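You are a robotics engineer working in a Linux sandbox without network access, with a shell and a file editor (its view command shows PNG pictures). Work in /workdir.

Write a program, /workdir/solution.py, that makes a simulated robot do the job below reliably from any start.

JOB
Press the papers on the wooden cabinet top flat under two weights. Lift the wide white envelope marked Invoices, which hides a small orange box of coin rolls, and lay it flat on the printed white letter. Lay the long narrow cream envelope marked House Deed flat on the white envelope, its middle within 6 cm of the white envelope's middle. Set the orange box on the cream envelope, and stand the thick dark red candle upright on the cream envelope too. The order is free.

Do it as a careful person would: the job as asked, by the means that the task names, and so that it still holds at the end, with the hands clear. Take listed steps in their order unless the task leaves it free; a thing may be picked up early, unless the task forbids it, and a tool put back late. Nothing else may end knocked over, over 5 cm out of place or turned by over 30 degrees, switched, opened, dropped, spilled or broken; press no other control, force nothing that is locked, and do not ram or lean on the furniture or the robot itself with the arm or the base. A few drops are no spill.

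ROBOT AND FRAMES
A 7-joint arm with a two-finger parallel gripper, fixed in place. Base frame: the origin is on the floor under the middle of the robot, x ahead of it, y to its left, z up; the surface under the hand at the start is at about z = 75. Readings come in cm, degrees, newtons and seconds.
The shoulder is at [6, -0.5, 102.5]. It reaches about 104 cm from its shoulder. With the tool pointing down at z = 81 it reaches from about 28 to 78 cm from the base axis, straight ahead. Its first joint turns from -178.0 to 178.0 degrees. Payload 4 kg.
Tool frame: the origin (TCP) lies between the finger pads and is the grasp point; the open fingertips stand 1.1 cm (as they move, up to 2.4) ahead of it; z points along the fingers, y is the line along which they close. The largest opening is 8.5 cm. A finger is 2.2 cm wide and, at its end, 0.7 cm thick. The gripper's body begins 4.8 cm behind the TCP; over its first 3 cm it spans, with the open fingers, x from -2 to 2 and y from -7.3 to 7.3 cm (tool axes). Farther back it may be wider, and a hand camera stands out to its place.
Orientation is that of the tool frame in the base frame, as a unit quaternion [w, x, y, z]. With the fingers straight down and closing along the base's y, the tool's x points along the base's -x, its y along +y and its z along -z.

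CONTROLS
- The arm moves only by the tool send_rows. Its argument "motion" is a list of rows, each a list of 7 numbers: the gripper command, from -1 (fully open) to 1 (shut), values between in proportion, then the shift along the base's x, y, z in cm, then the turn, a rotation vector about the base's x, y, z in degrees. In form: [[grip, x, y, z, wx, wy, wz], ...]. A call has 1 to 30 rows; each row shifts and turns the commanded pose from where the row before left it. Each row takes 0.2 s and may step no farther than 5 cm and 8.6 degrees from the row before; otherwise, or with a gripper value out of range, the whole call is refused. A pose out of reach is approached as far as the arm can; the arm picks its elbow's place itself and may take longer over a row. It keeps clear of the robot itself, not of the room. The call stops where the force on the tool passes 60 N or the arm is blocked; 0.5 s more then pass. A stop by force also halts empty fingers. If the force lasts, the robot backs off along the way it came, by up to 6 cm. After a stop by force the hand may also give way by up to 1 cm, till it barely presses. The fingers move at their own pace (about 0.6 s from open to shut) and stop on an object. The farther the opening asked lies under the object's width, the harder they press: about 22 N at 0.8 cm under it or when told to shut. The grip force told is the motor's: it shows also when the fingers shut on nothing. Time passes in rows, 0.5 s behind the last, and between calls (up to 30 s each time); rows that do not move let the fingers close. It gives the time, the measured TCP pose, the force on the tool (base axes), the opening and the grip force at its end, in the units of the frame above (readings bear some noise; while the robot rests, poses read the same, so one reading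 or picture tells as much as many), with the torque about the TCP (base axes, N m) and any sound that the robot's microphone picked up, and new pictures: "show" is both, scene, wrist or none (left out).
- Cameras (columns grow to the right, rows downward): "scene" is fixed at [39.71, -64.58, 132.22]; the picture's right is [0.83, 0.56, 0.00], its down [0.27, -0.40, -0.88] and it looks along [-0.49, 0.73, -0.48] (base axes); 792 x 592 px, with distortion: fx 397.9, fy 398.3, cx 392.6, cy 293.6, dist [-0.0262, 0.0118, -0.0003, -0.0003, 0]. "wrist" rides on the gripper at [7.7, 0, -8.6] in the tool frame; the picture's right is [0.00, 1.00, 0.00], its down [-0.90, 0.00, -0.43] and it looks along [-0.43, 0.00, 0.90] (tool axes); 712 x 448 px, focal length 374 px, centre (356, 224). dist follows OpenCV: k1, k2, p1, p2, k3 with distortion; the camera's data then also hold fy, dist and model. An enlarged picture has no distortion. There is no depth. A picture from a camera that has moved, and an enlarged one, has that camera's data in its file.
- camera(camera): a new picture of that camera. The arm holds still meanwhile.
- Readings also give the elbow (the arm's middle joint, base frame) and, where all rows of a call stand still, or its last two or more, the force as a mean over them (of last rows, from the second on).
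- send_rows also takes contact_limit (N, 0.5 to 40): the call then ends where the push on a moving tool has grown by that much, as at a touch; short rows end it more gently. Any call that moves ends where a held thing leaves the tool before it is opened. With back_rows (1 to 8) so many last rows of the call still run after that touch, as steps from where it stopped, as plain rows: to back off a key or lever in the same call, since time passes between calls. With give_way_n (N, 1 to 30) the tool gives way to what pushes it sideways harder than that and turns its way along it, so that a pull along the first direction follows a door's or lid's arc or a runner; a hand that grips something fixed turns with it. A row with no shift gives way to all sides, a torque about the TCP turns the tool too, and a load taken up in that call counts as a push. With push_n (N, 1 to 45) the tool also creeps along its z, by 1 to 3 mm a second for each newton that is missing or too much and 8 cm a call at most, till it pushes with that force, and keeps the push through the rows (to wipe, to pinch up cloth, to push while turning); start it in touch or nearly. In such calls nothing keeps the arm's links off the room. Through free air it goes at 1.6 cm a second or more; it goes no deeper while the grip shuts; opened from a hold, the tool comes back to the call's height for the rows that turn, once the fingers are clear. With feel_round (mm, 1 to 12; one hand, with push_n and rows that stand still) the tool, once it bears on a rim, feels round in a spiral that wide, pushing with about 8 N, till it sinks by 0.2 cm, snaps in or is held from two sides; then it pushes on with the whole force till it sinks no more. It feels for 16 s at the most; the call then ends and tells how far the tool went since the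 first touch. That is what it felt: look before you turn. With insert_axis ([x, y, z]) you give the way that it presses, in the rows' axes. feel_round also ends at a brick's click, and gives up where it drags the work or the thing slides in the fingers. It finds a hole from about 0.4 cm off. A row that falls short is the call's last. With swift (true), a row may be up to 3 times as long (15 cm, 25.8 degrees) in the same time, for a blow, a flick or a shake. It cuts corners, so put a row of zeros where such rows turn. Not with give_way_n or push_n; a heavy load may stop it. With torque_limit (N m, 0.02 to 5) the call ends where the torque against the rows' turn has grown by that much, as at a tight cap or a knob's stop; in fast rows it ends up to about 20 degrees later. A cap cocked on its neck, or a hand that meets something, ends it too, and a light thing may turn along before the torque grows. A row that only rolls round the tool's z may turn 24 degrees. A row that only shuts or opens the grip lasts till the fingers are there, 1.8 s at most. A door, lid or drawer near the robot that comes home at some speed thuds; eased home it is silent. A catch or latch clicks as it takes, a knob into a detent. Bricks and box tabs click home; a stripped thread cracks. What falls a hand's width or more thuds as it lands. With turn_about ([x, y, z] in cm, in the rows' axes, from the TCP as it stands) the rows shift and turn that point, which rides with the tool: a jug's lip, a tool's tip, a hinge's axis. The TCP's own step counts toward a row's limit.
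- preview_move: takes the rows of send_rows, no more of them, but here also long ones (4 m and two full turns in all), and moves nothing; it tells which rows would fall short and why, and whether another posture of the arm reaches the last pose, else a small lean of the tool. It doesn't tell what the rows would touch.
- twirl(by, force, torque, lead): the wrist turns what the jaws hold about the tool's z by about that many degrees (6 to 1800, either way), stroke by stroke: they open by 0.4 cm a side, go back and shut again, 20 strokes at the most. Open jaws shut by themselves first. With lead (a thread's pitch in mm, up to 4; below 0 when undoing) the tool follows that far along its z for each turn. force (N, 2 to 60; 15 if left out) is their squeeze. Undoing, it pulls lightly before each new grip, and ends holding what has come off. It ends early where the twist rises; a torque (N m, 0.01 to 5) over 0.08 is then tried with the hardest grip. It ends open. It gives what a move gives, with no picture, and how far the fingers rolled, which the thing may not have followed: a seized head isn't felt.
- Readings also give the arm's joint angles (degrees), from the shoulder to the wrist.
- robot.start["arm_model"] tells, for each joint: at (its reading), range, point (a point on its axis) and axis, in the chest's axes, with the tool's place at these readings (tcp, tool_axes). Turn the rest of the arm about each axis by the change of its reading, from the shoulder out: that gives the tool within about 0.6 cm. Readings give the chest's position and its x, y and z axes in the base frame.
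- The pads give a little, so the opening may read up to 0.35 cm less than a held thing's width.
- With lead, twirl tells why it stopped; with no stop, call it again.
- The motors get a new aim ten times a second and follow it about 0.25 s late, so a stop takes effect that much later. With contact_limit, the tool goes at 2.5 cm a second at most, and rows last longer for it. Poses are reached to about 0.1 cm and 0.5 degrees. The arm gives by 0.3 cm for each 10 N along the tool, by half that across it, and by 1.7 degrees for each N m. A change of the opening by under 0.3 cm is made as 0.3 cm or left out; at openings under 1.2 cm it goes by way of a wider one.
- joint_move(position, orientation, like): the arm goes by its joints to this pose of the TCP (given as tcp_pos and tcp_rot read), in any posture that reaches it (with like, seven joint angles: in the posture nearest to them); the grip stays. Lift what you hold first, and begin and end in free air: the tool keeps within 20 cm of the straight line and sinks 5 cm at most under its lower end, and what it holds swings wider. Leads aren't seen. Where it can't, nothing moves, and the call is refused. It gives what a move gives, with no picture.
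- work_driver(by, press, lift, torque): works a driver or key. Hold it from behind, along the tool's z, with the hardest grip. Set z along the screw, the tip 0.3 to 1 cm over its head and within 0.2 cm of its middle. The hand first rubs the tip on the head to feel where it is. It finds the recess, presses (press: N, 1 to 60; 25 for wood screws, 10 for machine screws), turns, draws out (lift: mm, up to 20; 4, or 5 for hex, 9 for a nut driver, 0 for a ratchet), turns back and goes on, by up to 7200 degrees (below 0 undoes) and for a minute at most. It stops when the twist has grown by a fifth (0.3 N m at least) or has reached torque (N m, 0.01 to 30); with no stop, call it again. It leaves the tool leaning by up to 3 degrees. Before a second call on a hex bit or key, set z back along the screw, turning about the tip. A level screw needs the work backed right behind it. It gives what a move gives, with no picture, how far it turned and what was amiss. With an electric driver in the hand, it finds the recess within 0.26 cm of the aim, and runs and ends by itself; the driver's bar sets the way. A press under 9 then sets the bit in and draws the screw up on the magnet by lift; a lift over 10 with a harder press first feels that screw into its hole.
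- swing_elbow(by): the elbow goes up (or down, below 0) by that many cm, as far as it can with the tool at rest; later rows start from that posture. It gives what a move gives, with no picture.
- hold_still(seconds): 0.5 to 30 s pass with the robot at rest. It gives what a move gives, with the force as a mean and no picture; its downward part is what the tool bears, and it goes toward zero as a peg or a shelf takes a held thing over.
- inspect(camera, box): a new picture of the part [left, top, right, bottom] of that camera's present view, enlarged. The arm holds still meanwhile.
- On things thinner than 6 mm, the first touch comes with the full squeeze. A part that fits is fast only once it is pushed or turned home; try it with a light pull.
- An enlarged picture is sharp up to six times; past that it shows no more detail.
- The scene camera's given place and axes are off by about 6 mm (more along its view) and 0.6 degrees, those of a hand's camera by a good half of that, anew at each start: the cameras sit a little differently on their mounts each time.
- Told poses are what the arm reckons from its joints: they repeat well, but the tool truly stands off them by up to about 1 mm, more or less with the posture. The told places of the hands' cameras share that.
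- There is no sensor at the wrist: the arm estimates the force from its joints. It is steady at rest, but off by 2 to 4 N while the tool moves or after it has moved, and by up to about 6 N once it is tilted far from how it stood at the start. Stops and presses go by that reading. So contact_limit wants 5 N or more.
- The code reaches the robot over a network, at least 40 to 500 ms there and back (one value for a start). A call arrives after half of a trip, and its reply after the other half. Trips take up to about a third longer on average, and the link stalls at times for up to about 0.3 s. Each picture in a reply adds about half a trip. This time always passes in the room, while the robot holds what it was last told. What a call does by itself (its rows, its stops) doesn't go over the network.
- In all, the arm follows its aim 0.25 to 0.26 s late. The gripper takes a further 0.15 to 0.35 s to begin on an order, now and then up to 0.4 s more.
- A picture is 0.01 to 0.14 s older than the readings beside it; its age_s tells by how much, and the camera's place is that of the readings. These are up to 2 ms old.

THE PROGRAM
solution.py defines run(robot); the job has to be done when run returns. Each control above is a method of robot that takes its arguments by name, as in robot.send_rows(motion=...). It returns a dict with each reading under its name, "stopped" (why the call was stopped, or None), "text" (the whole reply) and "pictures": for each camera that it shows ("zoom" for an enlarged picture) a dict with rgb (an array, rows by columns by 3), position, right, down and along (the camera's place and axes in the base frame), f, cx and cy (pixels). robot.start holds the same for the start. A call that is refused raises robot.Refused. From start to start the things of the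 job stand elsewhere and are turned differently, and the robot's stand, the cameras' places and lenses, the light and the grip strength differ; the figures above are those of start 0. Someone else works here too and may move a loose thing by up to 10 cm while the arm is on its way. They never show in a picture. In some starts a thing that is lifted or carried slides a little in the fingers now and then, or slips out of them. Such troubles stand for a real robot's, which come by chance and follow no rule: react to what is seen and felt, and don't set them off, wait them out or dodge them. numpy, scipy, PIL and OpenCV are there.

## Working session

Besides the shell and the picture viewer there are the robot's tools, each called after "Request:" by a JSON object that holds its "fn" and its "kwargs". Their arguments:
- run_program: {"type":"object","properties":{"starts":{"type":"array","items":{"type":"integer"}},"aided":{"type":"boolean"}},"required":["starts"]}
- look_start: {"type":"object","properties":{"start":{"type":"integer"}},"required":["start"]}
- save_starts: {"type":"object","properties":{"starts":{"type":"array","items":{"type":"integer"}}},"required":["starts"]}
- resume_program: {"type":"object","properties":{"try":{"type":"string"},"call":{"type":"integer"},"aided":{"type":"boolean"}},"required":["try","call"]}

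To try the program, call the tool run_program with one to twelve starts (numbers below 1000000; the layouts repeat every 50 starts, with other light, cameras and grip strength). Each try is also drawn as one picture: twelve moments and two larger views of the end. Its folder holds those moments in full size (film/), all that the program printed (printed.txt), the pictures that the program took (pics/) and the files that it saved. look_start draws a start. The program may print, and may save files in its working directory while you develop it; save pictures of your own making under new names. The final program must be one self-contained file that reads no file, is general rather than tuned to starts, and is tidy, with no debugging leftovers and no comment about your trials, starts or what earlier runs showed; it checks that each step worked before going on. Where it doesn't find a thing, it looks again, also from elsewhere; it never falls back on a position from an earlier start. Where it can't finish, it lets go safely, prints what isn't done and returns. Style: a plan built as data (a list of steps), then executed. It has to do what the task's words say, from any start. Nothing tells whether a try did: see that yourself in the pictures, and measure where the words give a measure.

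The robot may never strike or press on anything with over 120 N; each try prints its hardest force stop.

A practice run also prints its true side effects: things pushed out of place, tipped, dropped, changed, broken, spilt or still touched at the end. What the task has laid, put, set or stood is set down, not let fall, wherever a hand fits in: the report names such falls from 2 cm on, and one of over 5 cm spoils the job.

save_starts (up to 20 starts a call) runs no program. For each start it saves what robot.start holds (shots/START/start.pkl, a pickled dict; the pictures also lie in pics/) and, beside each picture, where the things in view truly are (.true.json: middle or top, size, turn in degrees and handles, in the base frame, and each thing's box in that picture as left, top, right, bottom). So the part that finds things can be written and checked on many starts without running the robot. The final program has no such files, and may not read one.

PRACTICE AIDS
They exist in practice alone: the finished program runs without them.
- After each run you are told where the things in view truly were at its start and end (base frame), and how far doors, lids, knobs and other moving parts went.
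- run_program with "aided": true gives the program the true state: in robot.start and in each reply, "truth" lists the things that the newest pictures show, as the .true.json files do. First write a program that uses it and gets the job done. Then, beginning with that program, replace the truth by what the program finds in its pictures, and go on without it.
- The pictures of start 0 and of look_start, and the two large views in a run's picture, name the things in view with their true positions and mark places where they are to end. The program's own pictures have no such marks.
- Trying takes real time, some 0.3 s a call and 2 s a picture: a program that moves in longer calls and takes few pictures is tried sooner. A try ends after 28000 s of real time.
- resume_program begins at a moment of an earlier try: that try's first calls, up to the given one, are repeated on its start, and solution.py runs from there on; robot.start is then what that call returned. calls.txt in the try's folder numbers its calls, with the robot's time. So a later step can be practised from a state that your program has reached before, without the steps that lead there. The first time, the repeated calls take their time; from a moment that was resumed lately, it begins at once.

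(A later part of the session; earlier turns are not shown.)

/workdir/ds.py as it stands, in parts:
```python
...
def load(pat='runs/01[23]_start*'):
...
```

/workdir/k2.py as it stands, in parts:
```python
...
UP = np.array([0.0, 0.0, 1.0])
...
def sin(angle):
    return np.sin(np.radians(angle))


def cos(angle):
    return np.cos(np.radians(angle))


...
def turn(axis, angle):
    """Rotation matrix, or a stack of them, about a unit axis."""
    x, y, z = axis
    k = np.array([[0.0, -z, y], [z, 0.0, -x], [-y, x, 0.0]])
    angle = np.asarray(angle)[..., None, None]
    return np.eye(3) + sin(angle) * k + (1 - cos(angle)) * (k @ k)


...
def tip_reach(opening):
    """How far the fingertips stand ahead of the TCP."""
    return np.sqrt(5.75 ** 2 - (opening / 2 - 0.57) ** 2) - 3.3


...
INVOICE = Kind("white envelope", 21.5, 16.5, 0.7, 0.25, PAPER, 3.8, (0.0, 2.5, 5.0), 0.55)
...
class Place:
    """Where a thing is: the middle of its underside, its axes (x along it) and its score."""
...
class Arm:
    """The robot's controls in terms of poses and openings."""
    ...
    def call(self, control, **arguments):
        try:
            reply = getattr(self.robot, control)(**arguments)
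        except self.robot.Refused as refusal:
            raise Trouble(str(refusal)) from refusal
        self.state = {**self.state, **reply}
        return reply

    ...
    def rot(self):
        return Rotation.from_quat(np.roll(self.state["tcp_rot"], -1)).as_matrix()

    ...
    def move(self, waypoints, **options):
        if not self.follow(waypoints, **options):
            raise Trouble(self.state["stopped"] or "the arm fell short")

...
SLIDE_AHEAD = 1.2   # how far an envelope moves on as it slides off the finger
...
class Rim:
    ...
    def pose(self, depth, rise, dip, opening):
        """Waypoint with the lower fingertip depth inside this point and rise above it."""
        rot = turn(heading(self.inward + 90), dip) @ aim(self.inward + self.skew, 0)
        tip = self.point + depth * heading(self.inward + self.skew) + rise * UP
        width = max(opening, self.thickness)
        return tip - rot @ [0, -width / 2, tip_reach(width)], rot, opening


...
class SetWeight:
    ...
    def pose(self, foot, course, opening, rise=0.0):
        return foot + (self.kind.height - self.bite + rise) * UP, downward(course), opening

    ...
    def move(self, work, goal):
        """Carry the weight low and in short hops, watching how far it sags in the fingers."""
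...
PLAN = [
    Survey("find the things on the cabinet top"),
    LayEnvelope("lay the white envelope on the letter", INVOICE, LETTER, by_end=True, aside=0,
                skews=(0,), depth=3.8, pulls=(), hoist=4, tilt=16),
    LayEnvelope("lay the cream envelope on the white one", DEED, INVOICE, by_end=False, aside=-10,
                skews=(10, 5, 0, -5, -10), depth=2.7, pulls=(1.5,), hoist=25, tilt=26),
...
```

```bash
cd /workdir && cat src/e_job.py; cat devtail.py; cat rep.py
```

```text
# ---------------------------------------------------------------- the workplace

# Blocks to keep clear of, from the point of the cabinet's front edge that lies before the letter.
FURNITURE = {
    "cabinet": ((0, -200, -75), (70, 200, 0)),
    "wall cupboards": ((17.5, -200, 51), (70, 200, 125)),
    "side panel": ((17.9, -200, 0), (70, -23, 125)),
    "framed pictures": ((21.5, -200, 0), (70, 200, 27)),
    "back wall": ((29.5, -200, 0), (70, 200, 125)),
    "dark books": ((14.5, 28, 0), (32, 52, 5)),
    "yellow books": ((5.5, 57, 0), (26, 81, 5.6)),
    "desk chair": ((-85, 30, -75), (-48.5, 200, 65)),
}
UNSURVEYED = Room([((22, -200, 0), (99, 200, 99)), ((42, -200, 126), (99, 200, 200)),
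                   ((-99, 25, 0), (-12, 200, 140))], [])
# Eye and target of the looks along the whole cabinet top, and eyes as seen from a single thing.
SURVEY = np.array([((14, 48, 118), (36, 62, 80)), ((14, 30, 120), (36, 32, 78)),
                   ((14, 28, 116), (35, 14, 77)), ((20, 14, 118), (35, 14, 77)),
                   ((16, 10, 120), (36, 2, 75))], float)
VANTAGES = np.array([(-12, 0, 37), (-18, 14, 34), (-16, -14, 33), (-14, -26, 33), (-22, -4, 30)])
MOUNT_PLAY = (0.25, 0.25, 0.4, 0.3, 0.3, 0.3)


class Workplace:
    """The arm, with what it has seen of the cabinet and the things on it."""

    def __init__(self, robot):
        self.arm = Arm(robot)
        self.places = {}
        self.views = []
        self.mount = np.zeros(6)
        self.origin = None

    def room(self, without=None):
        if self.origin is None:
            return UNSURVEYED
        room = Room([self.origin + block for block in FURNITURE.values()], [])
        for kind, place in self.places.items():
            if kind is without:
                continue
            if kind.round:
                room.posts.append((place.pos[:2], kind.width / 2 + 0.5, place.top[2] + 1))
            else:
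                corners = place.corners()
                room.blocks.append((corners.min(0), corners.max(0) + kind.height * UP))
        return room

    def travel(self, waypoints, wrist, towards=None):
        """Take the empty hand to the first waypoint, in a posture fit for the later ones too."""
        goal, gap = self.room(without=towards).posture(waypoints, wrist)
        if gap < 0:
            raise Trouble("the arm has no room there")
        room, opening = self.room(), waypoints[0][2]
        fingers = finger_balls(max(opening, self.arm.opening))
        for posture in plan_route(self.arm.joints, goal, lambda q: room.gaps(q, fingers), ROOMY):
            self.arm.swing(posture)
        if opening != self.arm.asked_opening:
            self.arm.set_opening(opening)

    def picture(self):
        view = View(self.arm.call("camera", camera="wrist")["pictures"]["wrist"])
        view.remount(self.mount)
        return view

    def look(self, eye, target):
        """Add a picture of target from eye to the views; tell whether the arm had room for it."""
        for twist in (0, -20, -40, 20):
            way = [gaze(eye, target, bearing(target - eye) / 2 + twist)]
            if self.room().posture(way, 1)[1] >= ROOMY:
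                self.travel(way, 1)
                self.views.append(self.picture())
                return True
        return False

    def find(self, kind):
        """Recognise a thing in two views or more, looking from further places until that works."""
        views, looks = list(self.views), list(SURVEY)
        if kind in self.places:
            last = self.places[kind]
            if any(other.covers(last) for other in self.places.values()):
                return last
            middle = (last.pos + last.top) / 2
            views = [view for view in views if view.shows([*last.corners(), last.top]).all()]
            looks = [(middle + offset, middle) for offset in VANTAGES] + looks
        looks = iter(looks)
        while True:
            if len(views) >= 2:
                place = locate(kind, views[-4:], self.places)
                if place.score >= kind.sure:
                    self.places[kind] = place
                    return place
            if not any(self.look(*look) for look in looks):
                raise Trouble(f"the {kind.name} is not to be seen")
            views.append(self.views[-1])

    def confirm(self, kind):
        """Make sure from close by that a thing is still in its place; give that and the picture."""
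        view = self.picture()
        place = locate(kind, [view], self.places)
        if place.score < kind.sure or norm(place.pos - self.places[kind].pos) > 1.2:
            raise Trouble(f"the {kind.name} is no longer where it was")
        return place, view

    def let_go(self, resting):
        """Lower what the hand holds until it rests, near that height of the TCP; open, back away."""
        arm = self.arm
        for _ in range(3 if arm.holds else 0):
            arm.follow([(np.r_[arm.pos[:2], resting - 0.7], arm.rot, 0)], step=0.5, touch=6)
            if arm.pos[2] < resting + 0.7:
                break
        opening = min(arm.opening + 2.5, FULL_OPENING)
        arm.follow([(arm.pos, arm.rot, opening)], rest=3)
        arm.follow([(arm.pos - 9 * arm.rot[:, 2], arm.rot, opening)], touch=12)


# ---------------------------------------------------------------- step: the survey

@dataclass(frozen=True)
class Survey:
    """Look along the cabinet top; find the things, the camera's true mount and the front edge."""
    text: str

    def done(self, work):
        return work.origin is not None

    def do(self, work):
        work.places, work.views, work.mount = {}, [], np.zeros(6)
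        if sum(work.look(eye, target) for eye, target in SURVEY) < 2:
            raise Trouble("the arm has no room to look")
        kinds = (LETTER, CANDLE, INVOICE, DEED)
        rough = [locate(kind, work.views, {}) for kind in kinds]
        rough[:2] = [replace(place, pos=np.r_[place.pos[:2], TOP]) for place in rough[:2]]
        places, work.mount = fit(rough, work.views, mount=MOUNT_PLAY)
        work.places = {place.kind: place for place in places if place.score >= place.kind.sure}
        letter, _, cover, _ = (work.places.get(kind) or work.find(kind) for kind in kinds)
        work.places[BOX] = Place(BOX, np.r_[cover.pos[:2], TOP], cover.rot)
        work.origin = np.array([front_edge(work.views, letter.pos), letter.pos[1], TOP])


# ---------------------------------------------------------------- step: laying an envelope

SLIDE_AHEAD = 1.2   # how far an envelope moves on as it slides off the finger
PINCH_LEVEL = 6.5   # height above the cabinet top that shut, level fingers need for their knuckle


@dataclass(frozen=True)
class Rim:
    """The point of an envelope's edge that the fingers take, turned by skew from straight in."""
    point: np.ndarray
    inward: float
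    skew: float
    thickness: float

    def pose(self, depth, rise, dip, opening):
        """Waypoint with the lower fingertip depth inside this point and rise above it."""
        rot = turn(heading(self.inward + 90), dip) @ aim(self.inward + self.skew, 0)
        tip = self.point + depth * heading(self.inward + self.skew) + rise * UP
        width = max(opening, self.thickness)
        return tip - rot @ [0, -width / 2, tip_reach(width)], rot, opening


@dataclass(frozen=True)
class LayEnvelope:
    """Pinch an envelope where it overhangs its support and lay it on the middle of another paper.

    The fingers take its right-hand end or its front edge, aside from that edge's middle and with
    one of skews. They reach depth under it; each of pulls draws it out for a deeper hold. It is
    raised by hoist, carried over and put down far edge first, at tilt.
    """
    text: str
    kind: Kind
    onto: Kind
    by_end: bool
    aside: float
    skews: tuple
    depth: float
    pulls: tuple
    hoist: float
    tilt: float

    @property
    def span(self):
        return self.kind.length if self.by_end else self.kind.width

    @property
    def bite(self):
        return self.depth + sum(self.pulls)

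    def done(self, work):
        offset = work.find(self.kind).pos - work.find(self.onto).top
        return norm(offset[:2]) < 5.5 and abs(offset[2]) < 1.0

    def do(self, work):
        arm, place = work.arm, work.places[self.kind]
        if place.pos[2] < TOP + 4:
            raise Trouble(f"no finger fits under the {self.kind.name}")
        source, goal, slack, route = self.prepare(work, place)
        work.views = []
        *approach, freed, hoisted = self.taking(source)
        work.travel([*approach, freed, hoisted], -1, self.kind)
        work.confirm(self.kind)
        try:
            self.pinch(arm, source)
            arm.move([freed], step=1)
            arm.move([hoisted], step=3)
            for posture in plan_route(arm.joints, route[0], slack, 2.0) + route[1:]:
                self.check_hold(arm)
                arm.swing(posture)
            self.check_hold(arm)
            work.places[self.kind] = goal
            self.lay(arm, self.rim(goal, source.skew))
        except Trouble:
            work.let_go(TOP)
            raise

    def rim(self, place, skew):
        inward = place.course if self.by_end else place.course - 90
        point = place.pos - self.span / 2 * heading(inward) + self.aside * heading(inward + 90)
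        return Rim(point, inward, skew, self.kind.height)

    def taking(self, rim):
        """The outermost waypoints on the way in to the envelope and up with it."""
        return [rim.pose(-6, 5, 20, 5), rim.pose(-2, -1, 8, 5), rim.pose(self.depth, -1, 8, 5),
                rim.pose(self.depth, 4, 3, 0), rim.pose(self.depth, self.hoist, 4, 0)]

    def leaving(self, rim):
        """The outermost waypoints on the way down with the envelope and away from it."""
        return [rim.pose(self.bite, 9, 10, 0), rim.pose(self.bite, 4, self.tilt, 0),
                rim.pose(self.bite, 1, 42, 6), rim.pose(-3, 1, 42, 6), rim.pose(-3, 9, 42, 6)]

    def prepare(self, work, place):
        """Choose the hold and the goal, as little askew as the room allows, and the way between."""
        room, base = work.room(without=self.kind), work.places[self.onto]
        source = room.choose([self.rim(place, skew) for skew in self.skews], self.taking, -1)
        goals = [Place(self.kind, base.top, turn(UP, base.course + twist))
                 for twist in sorted(range(-60, 61, 5), key=abs)]
        goal = room.choose(goals, lambda goal: self.leaving(self.rim(goal, source.skew)), -1)
        (start, end), gaps = zip(room.posture(self.taking(source)[::-1], -1),
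                                 room.posture(self.leaving(self.rim(goal, source.skew)), -1))
        if min(gaps) < 0:
            raise Trouble(f"the arm has no room to move the {self.kind.name}")
        slack = self.carrying_slack(room, source, place, work.origin[0])
        return source, goal, slack, [start, *plan_route(start, end, slack, 2.0)]

    def carrying_slack(self, room, source, place, front):
        """Gaps of a posture with the envelope in hand, kept near level and over the cabinet."""
        pos, rot, _ = source.pose(self.bite, 0, 0, 0)
        half = np.linspace(-0.5, 0.5, 7)
        sheet = lattice(half * self.kind.length, half[::3] * self.kind.width, 0).reshape(-1, 3)
        sheet = (place.pos + sheet @ place.rot.T - pos) @ rot
        balls = np.vstack([finger_balls(self.kind.height), np.c_[sheet, np.full(len(sheet), 1.5)]])

        def slack(joints):
            points, _, axes = forward(joints)
            middle = points[:, 7] + axes @ sheet.mean(0)
            tilt = np.degrees(np.arccos(axes[:, 2, 1].clip(-1, 1)))
            return np.c_[room.gaps(joints, balls), middle[:, 0] - front - 0.5, (35 - tilt) / 2]

        return slack

    def check_hold(self, arm):
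        if not arm.holds or arm.opening > self.kind.height + 0.5:
            raise Trouble(f"the {self.kind.name} is not between the fingers")

    def pinch(self, arm, rim):
        """Slip the lower finger under the edge, raise it a little and bring the upper one down."""
        depth, rise = self.depth, max(TOP + PINCH_LEVEL - rim.point[2], 0.9)
        arm.move([rim.pose(-2, -1, 8, 5)], touch=12)
        for pull in (*self.pulls, None):
            arm.move([rim.pose(depth, -1, 8, 5)], step=1, touch=12)
            arm.move([rim.pose(depth, rise, 6, 5), rim.pose(depth, rise, 6, 1.7)], step=0.5)
            arm.move([rim.pose(depth, rise, 6, 0)], rest=3)
            self.check_hold(arm)
            if pull:
                arm.move([rim.pose(depth - pull, rise, 6, 0), rim.pose(depth - pull, rise, 6, 2)],
                         step=0.5, rest=3)
                arm.move([rim.pose(depth - pull, rise, 6, 5)], rest=3)
                arm.move([rim.pose(depth - pull, -1, 8, 5)], step=0.5)

    def lay(self, arm, rim):
        """Set the far edge down, open, and let the near edge slide down the retreating finger."""
        span, bite, tilt = self.span, self.bite, self.tilt

        def propping(slope, dip, opening, spare=0.0):
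            depth = span * (1 - cos(slope)) + bite * cos(dip) - SLIDE_AHEAD
            return rim.pose(depth, span * sin(slope) - bite * sin(dip) + spare, dip, opening)

        low = np.degrees(np.arcsin((1.3 + bite * sin(30)) / span))
        arm.move([propping(tilt, tilt, 0, 0.4)], step=1, turn_step=3)
        arm.move([propping(tilt, tilt, 2, 0.2)], rest=2)
        arm.move([propping(tilt + (low - tilt) * part, tilt + (30 - tilt) * min(1, 1.5 * part),
                           2 + 4 * min(1, 2 * part)) for part in np.linspace(0, 1, 9)[1:]])
        depth = span * (1 - cos(low)) + bite * cos(30) - SLIDE_AHEAD
        arm.move([rim.pose(depth - 1, 1, 42, 6)], step=0.5, turn_step=2.5)
        arm.move([rim.pose(depth - bite - 1.5, 1, 42, 6)], step=0.5)
        arm.move([rim.pose(depth - bite - 2.5, 9, 42, 6)])


# ---------------------------------------------------------------- step: setting a weight

CARRY_LEVEL = TOP + 2.8
HOP = 3.0
HAND_ROOM = 12.0   # how far from a weight's middle the candle must stand for the hand to fit


@dataclass(frozen=True)
class SetWeight:
    """Take a weight from above and set it on a paper, along that paper from its middle."""
    text: str
    kind: Kind
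    onto: Kind
    along: float

    @property
    def bite(self):
        return min(0.4 * self.kind.height, 3.0)

    def done(self, work):
        place, base = work.find(self.kind), work.find(self.onto)
        return base.inset(place.pos) > 2 and abs(place.pos[2] - base.top[2]) < 1.0

    def do(self, work):
        place, base, candle = (work.places[kind] for kind in (self.kind, self.onto, CANDLE))
        if place is not candle and norm(candle.pos - place.pos) < HAND_ROOM:
            if candle.pos[1] < place.pos[1] or not self.clear_of_papers(work, candle.pos):
                raise Trouble(f"the candle leaves no room to take the {self.kind.name}")
            aside = np.array([candle.pos[0], place.pos[1] + HAND_ROOM + 1.5, TOP])
            replace(self, kind=CANDLE).move(work, replace(candle, pos=aside))
        foot = base.top + self.along * heading(base.course)
        self.move(work, Place(self.kind, foot, turn(UP, base.course)))

    def pose(self, foot, course, opening, rise=0.0):
        return foot + (self.kind.height - self.bite + rise) * UP, downward(course), opening

    def patch(self, arm, sag=0.0):
        """Points of the top face, as it lies between the fingers, on the camera's side."""
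        face = lattice(np.arange(0.8, self.kind.length / 2 + 0.6, 0.1), np.arange(-2.2, 2.2, 0.1),
                       sag - self.bite)
        return arm.pos + face @ arm.rot.T

    def clear_of_papers(self, work, foot):
        radius = norm(self.kind.footprint()).max()
        return all(work.places[paper].inset(foot) < -radius - 0.5 for paper in (INVOICE, DEED))

    def move(self, work, goal):
        """Carry the weight low and in short hops, watching how far it sags in the fingers."""
        arm, place = work.arm, work.places[self.kind]

        def way(courses):
            return [self.pose(foot, course, FULL_OPENING, rise)
                    for foot, course in zip((place.pos, goal.pos), courses) for rise in (10, 0)]

        first, last = work.room(without=self.kind).choose(self.courses(place, goal), way, 1)
        work.views = []
        work.travel(way((first, last)), 1, self.kind)
        level, sag = TOP, 0.0
        try:
            place = self.grasp(work, first)
            pattern = grain(work.picture(), self.patch(arm))
            for part in np.linspace(0, 1, int(norm(goal.pos - place.pos) / HOP) + 2):
                foot = np.r_[(place.pos + part * (goal.pos - place.pos))[:2], CARRY_LEVEL]
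                course = first + part * (last - first)
                work.places[self.kind] = Place(self.kind, foot, turn(UP, course))
                arm.move([self.pose(foot, course, 0, sag)], step=1)
                view = work.picture()
                slid, likeness = sinkage(pattern, view, self.patch(arm, sag), 4)
                if not arm.holds or likeness < 0.4:
                    raise Trouble(f"the {self.kind.name} is not in the hand as it was")
                sag += slid
                if sag > (1.5 if self.clear_of_papers(work, foot) else self.bite + 0.5):
                    raise Trouble(f"the {self.kind.name} is slipping")
                pattern = grain(view, self.patch(arm, sag))
            level, work.places[self.kind] = goal.pos[2], goal
        finally:
            work.let_go(level + self.kind.height - self.bite + sag)

    def courses(self, place, goal):
        """Possible pairs of the hand's course at taking the weight and at setting it down."""
        if self.kind.round:
            return [(course, course) for course in (-60, -30, -90, -120)]
        last = goal.course - 180
        first = last + wrap(place.course - last, 180)
        return [(first, last), (first - 180, last)]

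    def grasp(self, work, course):
        """Come down around the weight, make sure that it is still there, and shut."""
        arm = work.arm
        place, above = work.confirm(self.kind)
        arm.move([self.pose(place.pos, course, FULL_OPENING, self.bite + 4)])
        arm.move([self.pose(place.pos, course, FULL_OPENING)], step=1, touch=8)
        patch = self.patch(arm)
        if sinkage(grain(above, patch), work.picture(), patch, 0.8)[1] < 0.7:
            raise Trouble(f"the {self.kind.name} is no longer where it was")
        arm.set_opening(0)
        if abs(arm.opening - self.kind.width) > 0.5:
            raise Trouble(f"the fingers did not shut on the {self.kind.name}")
        return place


# ---------------------------------------------------------------- the plan

ATTEMPTS = 6
PLAN = [
    Survey("find the things on the cabinet top"),
    LayEnvelope("lay the white envelope on the letter", INVOICE, LETTER, by_end=True, aside=0,
                skews=(0,), depth=3.8, pulls=(), hoist=4, tilt=16),
    LayEnvelope("lay the cream envelope on the white one", DEED, INVOICE, by_end=False, aside=-10,
                skews=(10, 5, 0, -5, -10), depth=2.7, pulls=(1.5,), hoist=25, tilt=26),
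    SetWeight("set the orange box on the cream envelope", BOX, DEED, along=-5.0),
    SetWeight("stand the candle on the cream envelope", CANDLE, DEED, along=5.5),
]


def achieve(work, step, attempts):
    """Look whether a step is done, and do it as long as it is not and attempts are left."""
    for left in range(attempts, -1, -1):
        try:
            if step.done(work):
                return True
            if left:
                step.do(work)
        except Trouble as trouble:
            print(f"While trying to {step.text}: {trouble}.")
    return False


def run(robot):
    work = Workplace(robot)
    reached = list(takewhile(lambda step: achieve(work, step, ATTEMPTS), PLAN))
    undone = [step for step in PLAN if step not in reached or not achieve(work, step, 0)]
    for step in undone:
        print(f"Not done: {step.text}.")
    if not undone:
        print("The papers lie stacked under both weights.")


# ================= development logging only
import pickle
np.set_printoptions(precision=2,suppress=True,linewidth=200)
NM={LETTER:'letter',INVOICE:'invoice envelope',DEED:'deed envelope',BOX:'coin roll box',CANDLE:'pillar candle'}
class G: T={};log=[];held=None;rel=None;t=0;tag='';arm=None;views={};trace=[];sees=[]
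def L(*a): G.log.append(f'{G.t:6.1f} '+' '.join(str(x) for x in a))
def true(k):
    t=G.T.get(NM[k])
    if t is None: return None
    c=np.array(t['centre'],float)
    if k is LETTER:
        C=np.array(t['own_corners']);return Place(k,C.mean(0),turn(UP,bearing(C[3]+C[2]-C[0]-C[1])))
    if 'foot_top_z' in t and t['tilt']==0 and k.height>1: c[2]=t['foot_top_z'][0]
    elif t['tilt']==0: c[2]=(c[2]+np.mean(t['foot_top_z']))/2-k.height/2
    else: c[2]-=k.height/2
    return Place(k,c,turn(UP,t['yaw']+(90 if k in(INVOICE,BOX) else 0)))
def err(p):
    t=true(p.kind)
    return np.full(4,np.nan) if t is None else np.r_[p.pos-t.pos,0 if p.kind.round else wrap(p.course-t.course,180)]
_call=Arm.call
def call(s,c,**k):
    G.arm=s
    try: r=_call(s,c,**k)
    except Trouble as e: L('REFUSED',c,e);raise
    G.t=s.state['time_s']
    if not s.holds: G.held=None
    if c!='camera' and G.work.origin is not None:
        g=G.work.room(without=next((k for k in NM if NM[k]==G.tag),None)).gaps(s.joints[None],np.zeros((0,4)))[0]
        G.trace.append((G.t,c,G.tag,s.joints,s.pos,s.rot,g.min(),g.argmin(),k.get('motion')))
        if g.min()<1.2: L('NEAR',G.tag,c,round(g.min(),1),'ball',g.argmin(),s.joints)
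    for t in r.get('truth',[]):
        n=t['name']
        if n in NM.values():
            o=G.T.get(n);G.T[n]=t;rel=(np.array(t['centre'])-s.pos)@s.rot
            if s.holds and G.held is None and n==G.tag: G.held=n;G.rel=rel;L('HOLD',n,rel,s.opening,s.state['finger_force'])
            if o is not None and n!=G.tag and norm(np.subtract(t['centre'],o['centre']))>.6 or o is not None and n==G.tag and not s.holds and G.fresh and norm(np.subtract(t['centre'],o['centre']))>.6: L('MOVED',G.tag,n,o['centre'],t['centre'],o.get('yaw'),t.get('yaw'),'tcp',s.pos)
            if n==G.held:
                G.fresh=False
                if norm(rel-G.rel)>.35: L('SLID',n,rel-G.rel,t['centre'],t['tilt'],s.opening);G.rel=rel
    if r.get('stopped'): L('STOP',G.tag,r['stopped'][:110],s.pos)
    return r
Arm.call=call;G.fresh=True
_locate=locate
def locate(kind,views,known):
    p=_locate(kind,views,known);L('SEE',NM[kind].split()[0],len(views),'%.2f'%p.score,'err',err(p),'at',p.pos,round(p.course));G.sees.append(dict(kind=NM[kind],t=G.t,tag=G.tag,views=[(v.id,v.eye,v.axes) for v in views],known={NM[k]:(q.pos,q.rot) for k,q in known.items()},truth=dict(G.T)));return p
_vi=View.__init__
def vi(s,pic):
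    _vi(s,pic);s.id=len(G.views);G.views[s.id]={**pic,'rgb':None if G.arm.holds else cv2.imencode('.png',pic['rgb'])[1]}
View.__init__=vi
_sink=sinkage
def sinkage(pattern,view,patch,most):
    r=_sink(pattern,view,patch,most);t=G.T.get(G.tag)
    L('SINK',most,np.array(r),'true',None if t is None else round(patch[0,0,2]-t['centre'][2]-t['size'][2]/2,2));return r
def wrapdo(cls):
    f=cls.do
    def do(s,w):
        G.tag=NM[s.kind] if hasattr(s,'kind') else 'survey';G.fresh=True;L('DO',G.tag)
        try: f(s,w)
        except Trouble as e: L('TROUBLE',e);raise
        if G.tag=='survey': L('ORIGIN',w.origin,w.mount*[1,1,1,57,57,57],np.array([p.score for p in w.places.values()]))
    cls.do=do
for c in (Survey,LayEnvelope,SetWeight): wrapdo(c)
_prep=LayEnvelope.prepare
def prep(s,w,p):
    r=_prep(s,w,p);L('PREP skew',r[0].skew,'course',round(r[1].course),'route',len(r[3]));return r
LayEnvelope.prepare=prep
_lay=LayEnvelope.lay
def lay(s,arm,rim):
    w=G.work;v=w.picture();v.allow_for([]);p=fit([w.places[s.onto]],[v],freedom=(3,3,.2,.01,.01,20))[0][0];L('PRELAY','%.2f'%p.score,err(p),'joints',arm.joints)
    _lay(s,arm,rim)
LayEnvelope.lay=lay
_init=Workplace.__init__
def init(s,r): _init(s,r);G.work=s
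Workplace.__init__=init
_run=run
def run(robot):
    try: _run(robot)
    finally:
        L('END',{n.split()[0]:(t['centre'],t.get('tilt')) for n,t in G.T.items()});pickle.dump((G.trace,G.sees,G.views),open('dev.pkl','wb'));open('log.txt','w').write('\n'.join(G.log)+'\n')
import sys,glob,re,numpy as np
for d in sorted(glob.glob(f'runs/{sys.argv[1]}_start*'),key=lambda s:int(s.split('start')[1])):
    try: L=open(d+'/log.txt').read().splitlines()
    except FileNotFoundError: print(d,'no log');continue
    print('==',d,L[-1][:6],' '.join(l.split('PREP')[1] for l in L if 'PREP' in l))
    near=[l for l in L if 'NEAR' in l]
    if near: print('  ',len(near),min(near,key=lambda l:float(re.search(r'(-?[\d.]+) ball',l)[1]))[:150])
    for l in L:
        k=l[7:].split()[0]
        if k in('TROUBLE','REFUSED'): print('  ',l[:170])
        if k=='STOP' and 'as much as was asked' not in l: print('  ',l[:170])
        if k=='MOVED' and not re.match(r'MOVED (\w+ envelope) \1',l[7:]): print('  ',l[:170])
        if k=='SLID' and len(sys.argv)>2: print('  ',l[:170])
        if k=='SEE':
            e=np.array(re.search(r'err \[(.*?)\]',l)[1].split(),float);s=float(l[7:].split()[3])
            if not(abs(e[:3]).max()<.65 and abs(e[3])<3) or s<.42: print('  ',l[:170])
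```

```bash
cd /workdir && ls runs/015_start24 runs/015_start24/film; cat runs/015_start24/log.txt | cut -c1-220; cat runs/015_start24/printed.txt
```

```text
runs/015_start24:
calls.txt
dev.pkl
film
film.png
log.txt
pics
printed.txt
solution.py

runs/015_start24/film:
00_0s.png
01_20s.png
02_63s.png
03_82s.png
04_98s.png
05_120s.png
06_158s.png
07_190s.png
08_225s.png
09_265s.png
10_315s.png
11_358s.png
   0.0 DO survey
  21.7 SEE letter 5 0.76 err [ 0.2  -0.24  0.76 -0.12] at [48.7  -5.24 75.76] 96
  21.7 SEE pillar 5 0.63 err [ 0.48 -0.27  0.24  0.  ] at [43.48 37.93 75.24] 20
  21.7 SEE invoice 5 0.88 err [ 0.37 -0.33  0.5  -0.05] at [46.87 17.67 80.47] 90
  21.7 SEE deed 5 0.74 err [ 0.6  -0.22  0.22 -0.06] at [53.1  62.78 80.82] 90
  21.7 ORIGIN [40.15 -4.68 75.  ] [ 0.28 -0.28  0.16  0.33  0.34 -0.05] [0.79 0.63 0.9  0.76 0.  ]
  21.7 SEE invoice 4 0.90 err [0.04 0.28 0.03 0.1 ] at [46.54 18.28 80.01] 90
  21.7 SEE letter 3 0.88 err [-0.02  0.36  0.12 -0.01] at [48.48 -4.64 75.12] 96
  21.7 DO invoice envelope
  21.7 PREP skew 0 course 91 route 4
  62.7 SEE invoice 1 0.87 err [ 0.13 -0.04  0.3   0.16] at [46.63 17.96 80.27] 90
  72.7 MOVED invoice envelope invoice envelope [46.5, 18.0, 80.3] [46.5, 18.2, 81.1] 0.0 1.0 tcp [46.54  9.05 82.58]
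  74.1 HOLD invoice envelope [-0.    0.06  9.32] 0.68 31.0
  81.7 PRELAY 0.86 [ 0.15 -0.04  0.27 -0.03] joints [ -45.6   75.1    0.5   62.   133.6 -111.5   60.4]
  91.5 MOVED invoice envelope letter [48.5, -5.3, 75.0] [48.7, -8.6, 75.0] None None tcp [ 48.77 -17.84  79.64]
 116.7 SEE invoice 2 0.88 err [ 0.1   0.23 -0.03  0.14] at [49.   -9.07 75.  ] 90
 125.1 SEE deed 2 0.90 err [-0.02  0.2   0.07  0.18] at [52.48 63.2  80.67] 90
 125.1 SEE invoice 2 0.88 err [ 0.1   0.23 -0.03  0.14] at [49.   -9.07 75.  ] 90
 125.1 DO deed envelope
 125.1 PREP skew 10 course 90 route 9
 145.0 SEE deed 1 0.71 err [ 0.3  -0.15  0.2   0.29] at [52.8  62.85 80.8 ] 90
 154.5 MOVED deed envelope deed envelope [52.5, 63.0, 80.9] [52.6, 63.0, 81.5] 90.0 90.0 tcp [47.52 53.27 82.57]
 155.9 HOLD deed envelope [ 8.75 -0.1   6.81] 0.59 30.1
 166.5 HOLD deed envelope [ 8.79 -0.08  5.22] 0.59 29.6
 187.4 PRELAY 0.49 [ 0.54 -0.35 -0.02  0.01] joints [-69.5  66.1  -1.  137.1  76.1 -84.3 111.3]
 214.6 SEE deed 2 0.77 err [ 0.19  0.17  0.09 -0.53] at [49.79 -9.43 75.79] 96
 214.6 SEE invoice 2 0.91 err [0.04 0.18 0.09 0.12] at [48.94 -9.02 75.11] 90
 218.6 SEE coin 2 0.51 err [ 0.05  0.21  0.07 -0.04] at [46.55 18.21 75.07] 180
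 218.6 SEE deed 2 0.77 err [ 0.19  0.18  0.1  -0.52] at [49.79 -9.42 75.8 ] 96
 218.6 DO coin roll box
 222.8 SEE coin 1 0.63 err [ 0.18  0.14 -0.09  0.05] at [46.68 18.14 74.91] 0
 227.9 SINK 0.8 [-0.    0.87] true -0.1
 229.9 HOLD coin roll box [0.2  0.02 0.49] 6.89 30.3
 231.5 SINK 4 [-0.    0.99] true -0.02
 233.3 SINK 4 [-0.    0.99] true 0.0
 234.8 SINK 4 [-0.    0.99] true 0.03
 236.4 SINK 4 [-0.    0.99] true 0.04
 238.2 SINK 4 [-0.    0.98] true -0.04
 240.0 SINK 4 [-0.    0.99] true -0.05
 241.6 SINK 4 [0.1  0.98] true -0.0
 243.1 SINK 4 [-0.1   0.97] true -0.13
 244.9 SINK 4 [0.1  0.96] true -0.03
 246.5 SINK 4 [0.1 0.9] true -0.09
 248.3 SINK 4 [-0.1   0.89] true -0.2
 250.0 SINK 4 [-0.   0.9] true -0.1
 252.0 STOP coin roll box stopped in row 6: the force on the tool changed by as much as was asked; the commanded pose now lies on the ro [ 50.44 -14.47  79.33]
 270.5 SEE coin 2 0.52 err [ 0.15  0.19 -0.02  0.25] at [ 50.65 -14.11  76.28] 96
 276.4 SEE deed 2 0.73 err [0.14 0.23 0.07 0.03] at [49.74 -9.37 75.77] 97
 292.7 SEE pillar 2 0.62 err [0.07 0.23 0.05 0.  ] at [43.07 38.43 75.05] 19
 292.7 SEE deed 3 0.62 err [0.14 0.22 0.08 0.01] at [49.74 -9.38 75.78] 97
 292.7 DO pillar candle
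 297.7 SEE pillar 1 0.74 err [0.22 0.14 0.07 0.  ] at [43.22 38.34 75.07] 19
 303.1 SINK 0.8 [0.2  0.88] true 0.15
 305.2 HOLD pillar candle [-0.04 -0.08  8.33] 6.56 30.4
 306.8 SINK 4 [-0.  1.] true 0.1
 308.4 SINK 4 [-0.    0.99] true 0.09
 309.9 SINK 4 [0.1  0.99] true 0.15
 311.5 SINK 4 [-0.    0.99] true 0.05
 313.1 SINK 4 [-0.    0.99] true -0.03
 314.6 SINK 4 [-0.1   0.98] true 0.0
 316.2 SINK 4 [0.1  0.98] true 0.1
 317.8 SINK 4 [-0.1   0.92] true 0.04
 319.4 SINK 4 [-0.1   0.97] true 0.08
 321.0 SINK 4 [-0.1   0.98] true 0.22
 322.5 SINK 4 [-0.    0.98] true 0.28
 324.1 SINK 4 [-0.    0.99] true 0.32
 325.7 SINK 4 [-0.1   0.98] true 0.3
 327.3 SINK 4 [-0.    0.99] true 0.44
 328.9 SINK 4 [-0.    0.99] true 0.44
 330.5 SINK 4 [-0.    0.99] true 0.37
 332.1 STOP pillar candle stopped in row 4: the force on the tool changed by as much as was asked; the commanded pose now lies on the ro [49.05 -3.93 95.98]
 348.8 SEE pillar 2 0.61 err [ 0.07  0.11 -0.03  0.  ] at [49.07 -4.09 76.27] 99
 348.8 SEE deed 2 0.67 err [ 0.11  0.3   0.16 -0.19] at [49.81 -9.5  75.86] 97
 357.3 SEE invoice 2 0.88 err [0.1  0.29 0.02 0.61] at [49.   -9.11 75.04] 91
 357.3 SEE deed 3 0.69 err [ 0.1   0.27  0.1  -0.08] at [49.8  -9.53 75.8 ] 97
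 357.3 SEE invoice 2 0.88 err [0.1  0.28 0.   0.61] at [49.   -9.12 75.03] 91
 357.3 SEE coin 3 0.41 err [ 0.3   0.02 -0.36  0.65] at [ 50.8  -14.48  75.94] 97
 357.3 SEE deed 3 0.72 err [ 0.1   0.28  0.08 -0.07] at [49.8  -9.52 75.78] 97
 357.3 SEE pillar 3 0.60 err [ 0.07  0.1  -0.05  0.  ] at [49.07 -4.1  76.25] 98
 357.3 SEE deed 3 0.72 err [ 0.1   0.28  0.08 -0.07] at [49.8  -9.52 75.78] 97
 357.3 END {'invoice': ([48.9, -9.4, 75.4], 0), 'letter': ([48.6, -8.7, 75.0], None), 'deed': ([49.7, -9.8, 76.0], 0), 'pillar': ([49.0, -4.2, 87.6], 0), 'coin': ([50.5, -14.5, 78.8], 0)}
The papers lie stacked under both weights.
```

```bash
cd /workdir && cat runs/015_start24/calls.txt | sed -n 1,70p | cut -c1-160; python3 - <<'E'
import pickle,numpy as np
np.set_printoptions(precision=2,suppress=True,linewidth=200)
for s in (24,0,21):
    tr,sees,views=pickle.load(open(f'runs/015_start{s}/dev.pkl','rb'))
    print(s)
    for t in tr:
        if t[2]=='invoice envelope' and t[1]=='send_rows' : print(round(t[0],1),t[1],t[3],t[4],round(t[6],1),t[7],len(t[8] or []))
E
```

```text
1 2.6 s joint_move
2 4.0 s joint_move
3 5.1 s joint_move
4 6.6 s joint_move
5 9.1 s joint_move
6 11.6 s joint_move
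7 11.7 s camera
8 13.5 s joint_move
9 13.6 s camera
10 15.7 s joint_move
11 15.8 s camera
12 19.9 s joint_move
13 20.0 s camera
14 21.7 s joint_move
15 21.8 s camera
16 51.2 s joint_move
17 52.3 s joint_move
18 53.6 s joint_move
19 55.0 s joint_move
20 56.3 s joint_move
21 57.5 s joint_move
22 60.9 s joint_move
23 62.7 s send_rows
24 62.8 s camera
25 67.0 s send_rows
26 70.1 s send_rows
27 72.7 s send_rows
28 74.1 s send_rows
29 75.6 s send_rows
30 76.6 s send_rows
31 77.7 s joint_move
32 78.7 s joint_move
33 80.4 s joint_move
34 81.7 s joint_move
35 81.8 s camera
36 83.5 s send_rows
37 84.7 s send_rows
38 87.1 s send_rows
39 88.9 s send_rows
40 91.5 s send_rows
41 93.3 s send_rows
42 98.4 s joint_move
43 99.8 s joint_move
44 101.6 s joint_move
45 103.2 s joint_move
46 104.7 s joint_move
47 106.4 s joint_move
48 109.6 s joint_move
49 111.4 s send_rows
50 111.5 s camera
51 114.2 s joint_move
52 116.7 s joint_move
53 116.8 s camera
54 120.3 s joint_move
55 122.5 s joint_move
56 122.6 s camera
57 125.1 s joint_move
58 125.2 s camera
59 139.4 s joint_move
60 143.2 s joint_move
61 145.0 s send_rows
62 145.1 s camera
63 149.4 s send_rows
64 152.1 s send_rows
65 154.5 s send_rows
66 155.9 s send_rows
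67 158.3 s send_rows
68 159.7 s send_rows
69 161.3 s send_rows
70 162.7 s send_rows
24
62.7 send_rows [-35.3  55.5  -0.1  95.7 130.2 -87.7  66.6] [46.58  0.38 88.09] 5.3 10 4
67.0 send_rows [-36.5  71.3  -4.6  92.4 127.  -88.3  74.4] [46.61  3.85 81.77] 3.8 17 5
70.1 send_rows [-32.6  70.5  -7.4  98.5 122.7 -82.   77.1] [46.5   9.55 81.75] 3.9 17 7
72.7 send_rows [-33.4  70.7  -7.6  97.7 123.2 -83.8  75.8] [46.54  9.05 82.58] 4.3 17 10
74.1 send_rows [-33.7  71.8  -7.8  97.  123.5 -84.1  76.7] [46.52  8.92 82.16] 3.6 17 4
75.6 send_rows [-34.4  70.8  -8.8  97.3 123.4 -86.6  75.1] [46.61  8.91 84.47] 5.2 17 4
76.6 send_rows [-34.2  69.8  -8.5  97.9 123.4 -85.9  74.9] [46.53  8.92 84.52] 5.6 17 2
83.5 send_rows [ -44.4   74.9    2.5   62.8  135.3 -106.3   62.6] [ 48.69 -14.35  81.52] 2.7 10 5
84.7 send_rows [ -44.6   74.4    2.4   63.7  135.  -106.    62.7] [ 48.69 -14.19  81.8 ] 3.0 10 3
87.1 send_rows [-39.8  66.4   6.   73.3 137.6 -93.3  64.9] [ 48.6  -13.18  80.01] 2.8 10 9
88.9 send_rows [-35.3  58.9   9.2  80.9 139.3 -82.7  65. ] [ 48.64 -13.45  79.68] 3.0 10 6
91.5 send_rows [-38.3  61.8  10.3  73.2 140.8 -88.   64.4] [ 48.77 -17.84  79.64] 2.9 10 10
93.3 send_rows [-38.7  55.1  11.   70.9 141.8 -95.8  60. ] [ 48.73 -18.75  87.66] 2.7 19 6
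111.4 send_rows [-55.5  18.9 -63.8  95.5  18.2  72.6 168.7] [ 44.73  -4.65 104.44] 6.3 56 4
0
64.8 send_rows [-67.9  61.  -43.6 130.  150.5 -44.2  57.6] [31.52 10.05 87.95] 5.5 10 4
70.0 send_rows [-65.4  83.4 -39.  124.4 153.5 -41.3  65.3] [31.53 13.36 81.64] 3.9 17 5
73.5 send_rows [-60.8  89.4 -44.2 128.9 148.  -28.7  68.9] [31.47 19.21 81.81] 4.0 17 7
76.4 send_rows [-62.   89.4 -43.7 128.6 148.  -31.2  69.5] [31.51 18.61 82.58] 4.2 17 10
78.1 send_rows [-62.1  90.4 -43.4 127.3 150.  -32.2  68.1] [31.57 18.51 82.07] 3.5 17 4
79.8 send_rows [-62.9  89.4 -45.  128.8 148.5 -33.2  67.7] [31.5  18.59 84.41] 5.3 17 4
81.2 send_rows [-62.8  88.8 -45.2 129.  148.4 -32.9  67.6] [31.54 18.51 84.39] 5.5 17 2
99.1 send_rows [-54.3  63.8   0.5 107.9 141.4 -80.7  84.9] [32.69 -4.77 81.38] 4.8 19 5
100.7 send_rows [-54.1  63.2   0.4 108.3 141.2 -80.7  84.7] [32.82 -4.57 81.75] 4.8 19 3
103.5 send_rows [-49.5  55.5   1.9 115.8 138.7 -67.8  84.9] [32.89 -3.75 79.9 ] 5.6 10 9
105.6 send_rows [-44.3  47.    3.6 121.9 137.  -57.8  82.4] [32.84 -3.91 79.59] 5.3 10 6
108.6 send_rows [-47.2  48.2   6.  116.2 141.3 -62.9  81.6] [32.52 -8.18 79.59] 4.4 19 10
110.8 send_rows [-46.6  37.5   7.8 113.9 145.9 -73.7  74.3] [32.53 -9.26 87.55] 4.1 19 6
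133.1 send_rows [ 45.4 -11.8  30.4 116.1   7.3  70.4 162.3] [ 31.45   3.29 104.35] 8.1 12 4
21
81.6 send_rows [-65.9  53.5 -23.1 118.3 151.1 -68.5  67.5] [31.08  0.03 88.03] 5.5 10 4
85.9 send_rows [-64.2  73.2 -22.2 114.1 150.9 -65.9  74.3] [31.09  3.41 81.64] 3.8 17 5
89.0 send_rows [-61.5  75.9 -26.5 121.1 146.3 -55.   76.6] [31.08  9.28 81.63] 3.9 17 7
91.8 send_rows [-62.6  75.9 -26.3 120.4 146.7 -57.7  76.6] [31.1   8.58 82.55] 4.2 17 11
93.2 send_rows [-62.6  76.8 -26.1 119.8 147.  -57.9  77. ] [31.09  8.6  82.19] 3.7 17 4
94.5 send_rows [-63.   75.6 -26.7 120.3 146.4 -60.7  75.8] [31.16  8.51 84.32] 5.2 17 4
95.5 send_rows [-62.7  74.8 -26.9 120.5 146.5 -60.4  75.7] [31.08  8.61 84.42] 5.5 17 2
105.6 send_rows [-57.2  67.9   1.4  86.7 149.7 -96.4  78.1] [ 33.22 -14.76  81.31] 2.5 10 5
106.8 send_rows [-57.3  67.3   1.4  87.3 149.4 -96.5  77.8] [ 33.2  -14.62  81.76] 2.6 10 3
109.2 send_rows [-53.7  59.4   3.4  96.6 149.2 -82.4  79. ] [ 33.2  -13.61  79.91] 2.7 10 9
110.9 send_rows [-49.7  51.4   5.4 103.6 149.4 -71.5  78.2] [ 33.26 -13.98  79.6 ] 2.6 10 6
113.5 send_rows [-51.9  53.3   6.8  96.9 151.3 -76.3  77.8] [ 33.22 -18.13  79.62] 2.7 10 10
115.2 send_rows [-52.   45.4   7.8  94.  153.  -86.7  73.7] [ 33.31 -19.18  87.59] 2.5 19 6
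139.9 send_rows [ 59.5 -21.3  53.4 116.1  18.3  73.5 167.8] [ 31.35  -6.22 104.39] 7.2 56 4
```

View /workdir/runs/015_start24/film.png

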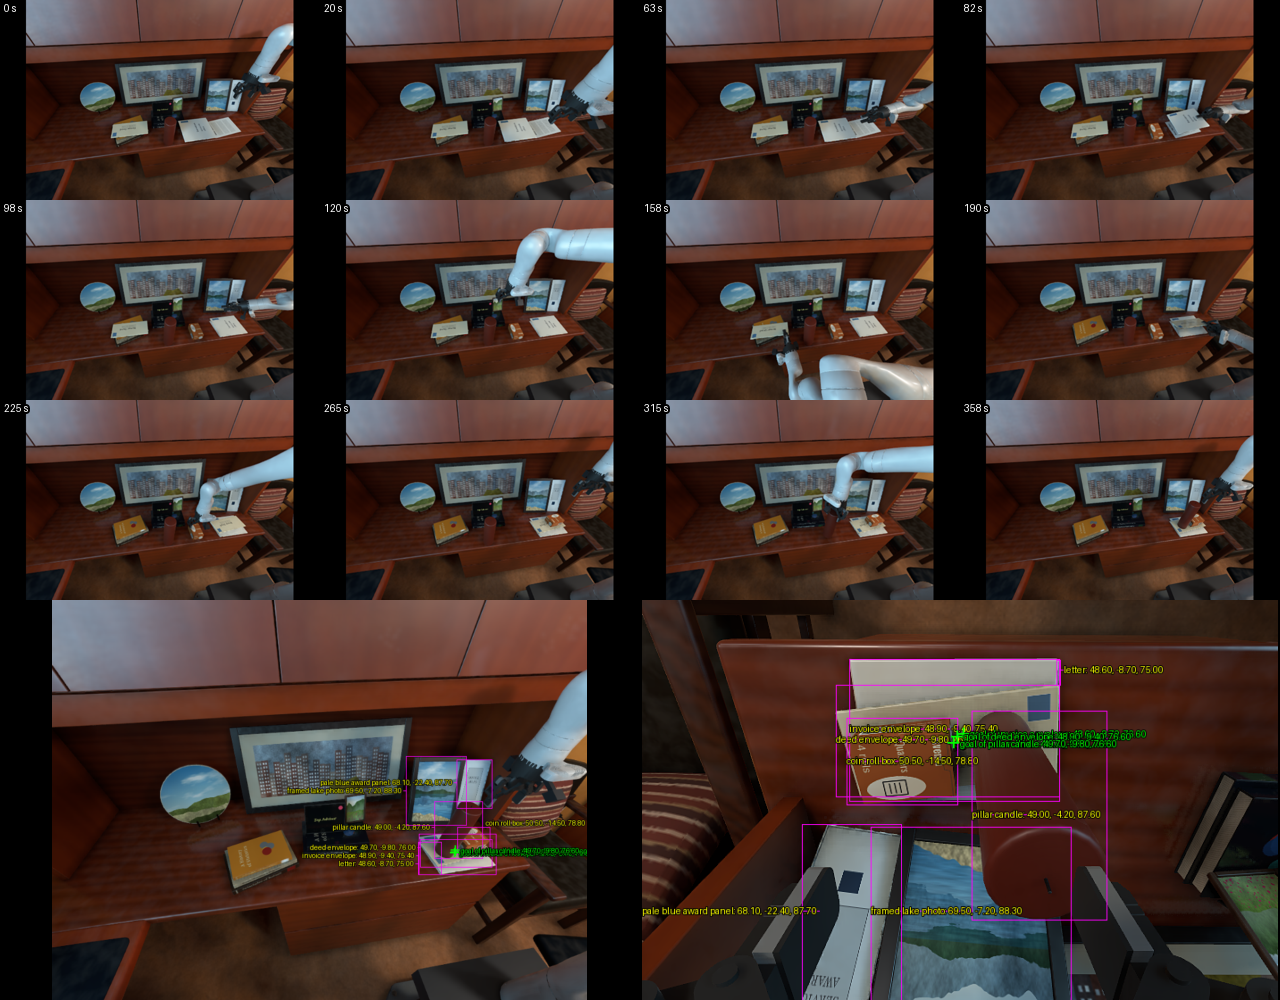

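```bash
cd /workdir && cat > exp1.py <<'E'

np.set_printoptions(precision=2,suppress=True,linewidth=200)
def run(robot):
    arm=Arm(robot);arm.asked_opening=0
    s=PLAN[1]
    goal=Place(INVOICE,np.array([48.48,-4.64,75.14]),turn(UP,91))
    rim=s.rim(goal,0)
    def show(tag,pic=False):
        if pic: arm.call('camera',camera='wrist')
        T={t['name']:t for t in arm.state['truth']}
        i=T.get('invoice envelope');l=T.get('letter')
        tip=arm.pos+arm.rot@[0,-arm.opening/2,tip_reach(arm.opening)]
        print(tag,'tip',tip,'op',arm.opening,'inv',i and (i['centre'],i['tilt']),'letter',l and l['centre'],flush=True)
    show('start',True)
    span, bite, tilt = s.span, s.bite, s.tilt
    def propping(slope, dip, opening, spare=0.0):
        depth = span * (1 - cos(slope)) + bite * cos(dip) - SLIDE_AHEAD
        return rim.pose(depth, span * sin(slope) - bite * sin(dip) + spare, dip, opening)
    low = np.degrees(np.arcsin((1.3 + bite * sin(30)) / span))
    arm.move([propping(tilt, tilt, 0, 0.4)], step=1, turn_step=3);show('down')
    arm.move([propping(tilt, tilt, 2, 0.2)], rest=2);show('open',True)
    arm.move([propping(tilt + (low - tilt) * part, tilt + (30 - tilt) * min(1, 1.5 * part),
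                       2 + 4 * min(1, 2 * part)) for part in np.linspace(0, 1, 9)[1:]]);show('low',True)
    depth = span * (1 - cos(low)) + bite * cos(30) - SLIDE_AHEAD
    arm.move([rim.pose(depth - 1, 1, 42, 6)], step=0.5, turn_step=2.5);show('42',True)
    for d in (2,3,4,5.3):
        arm.move([rim.pose(depth - d, 1, 42, 6)], step=0.5);show(f'back {d}',d in(3,5.3))
    arm.move([rim.pose(depth - bite - 2.5, 9, 42, 6)]);show('up')
E
cat k2.py exp1.py > solution.py
```

```text
(no output)
```

Request:
{"fn": "resume_program", "kwargs": {"try": "015_start24", "call": 35, "aided": true}}

```text
start 24: the program ran to its end; ended at 97 s after 15 calls; force stops 0; side effects: none; picture: runs/016_start24/film.png
truly, at the start (base frame, cm): invoice envelope middle [46.5, 18.0, 80.3], turned 0.0 degrees; letter middle [48.5, -5.0, 75.0], its own corners [[42.7, -16.5, 75.0], [56.6, -15.0, 75.0], [54.3, 6.5, 75.0], [40.4, 5.0, 75.0]], 100% lying open; deed envelope middle [52.5, 63.0, 80.9], turned 90.0 degrees; pillar candle middle [43.0, 38.2, 86.2], turned -156.0 degrees; framed lake photo middle [69.5, -7.2, 88.3], turned -97.0 degrees; pale blue award panel middle [68.1, -22.4, 87.7], turned -100.0 degrees; small framed photo middle [67.0, 26.7, 86.2], turned -85.0 degrees
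truly, at the end (base frame, cm): invoice envelope middle [48.5, -5.3, 75.4], turned 1.0 degrees; letter middle [48.5, -4.9, 75.0], its own corners [[42.7, -16.4, 75.0], [56.6, -14.9, 75.0], [54.3, 6.6, 75.0], [40.4, 5.1, 75.0]], 100% lying open; deed envelope middle [52.5, 63.0, 80.9], turned 90.0 degrees; coin roll box middle [46.5, 18.0, 77.5], turned 90.0 degrees; pillar candle middle [43.0, 38.2, 86.2], turned -156.0 degrees; pale blue award panel middle [68.1, -22.4, 87.7], turned -100.0 degrees; framed lake photo middle [69.5, -7.2, 88.3], turned -97.0 degrees
truly, parts that move: lateral file upper drawer slides from 0 (shut) to 360 (open) mm: 0 at the start, 0 to 0 on the way, 0 at the end
start tip [ 48.58 -11.61  84.13] op 0.68 inv ([48.5, -4.8, 83.3], 10) letter [48.5, -5.0, 75.0]
down tip [ 48.55 -12.14  80.45] op 0.68 inv ([48.5, -5.5, 78.9], 16) letter [48.5, -5.0, 75.0]
open tip [ 48.71 -12.06  80.17] op 2.0 inv ([48.6, -5.4, 78.5], 17) letter [48.5, -5.0, 75.0]
low tip [ 48.57 -13.05  76.46] op 6.05 inv ([48.5, -5.4, 77.0], 9) letter [48.5, -4.8, 75.0]
42 tip [ 48.62 -14.13  76.13] op 6.05 inv ([48.5, -5.3, 76.8], 7) letter [48.5, -4.9, 75.0]
back 2 tip [ 48.68 -15.11  76.14] op 6.05 inv ([48.5, -5.3, 76.3], 5) letter [48.5, -4.8, 75.0]
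back 3 tip [ 48.69 -15.98  76.15] op 5.99 inv ([48.5, -5.3, 75.4], 0) letter [48.5, -4.9, 75.0]
back 4 tip [ 48.67 -17.1   76.08] op 5.99 inv ([48.5, -5.3, 75.4], 0) letter [48.5, -4.9, 75.0]
back 5.3 tip [ 48.7  -18.37  76.14] op 5.99 inv ([48.5, -5.3, 75.4], 0) letter [48.5, -4.9, 75.0]
up tip [ 48.78 -19.31  84.2 ] op 5.99 inv ([48.5, -5.3, 75.4], 0) letter [48.5, -4.9, 75.0]
```

```bash
cd /workdir && cat > exp1.py <<'E'

np.set_printoptions(precision=2,suppress=True,linewidth=200)
def run(robot):
    arm=Arm(robot);arm.asked_opening=6
    s=PLAN[1]
    def show(tag,pic=False):
        if pic: arm.call('camera',camera='wrist')
        T={t['name']:t for t in arm.state['truth']}
        i=T.get('invoice envelope');l=T.get('letter')
        tip=arm.pos+arm.rot@[0,-arm.opening/2,tip_reach(arm.opening)]
        print(tag,'tip',tip,'op',arm.opening,'inv',i and (i['centre'],i['tilt']),'letter',l and l['centre'],arm.state['contact_force'],flush=True)
    show('start',True)
    p,r=arm.pos,arm.rot
    for d in (1,2,3,4.3):
        arm.move([(p-[0,d,0],r,6)], step=0.5);show(f'back {d}',True)
    for d in (1,2,4,8):
        arm.move([(p-[0,4.3,-d],r,6)], step=0.5);show(f'up {d}',True)
E
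cat k2.py exp1.py > solution.py
```

```text
(no output)
```

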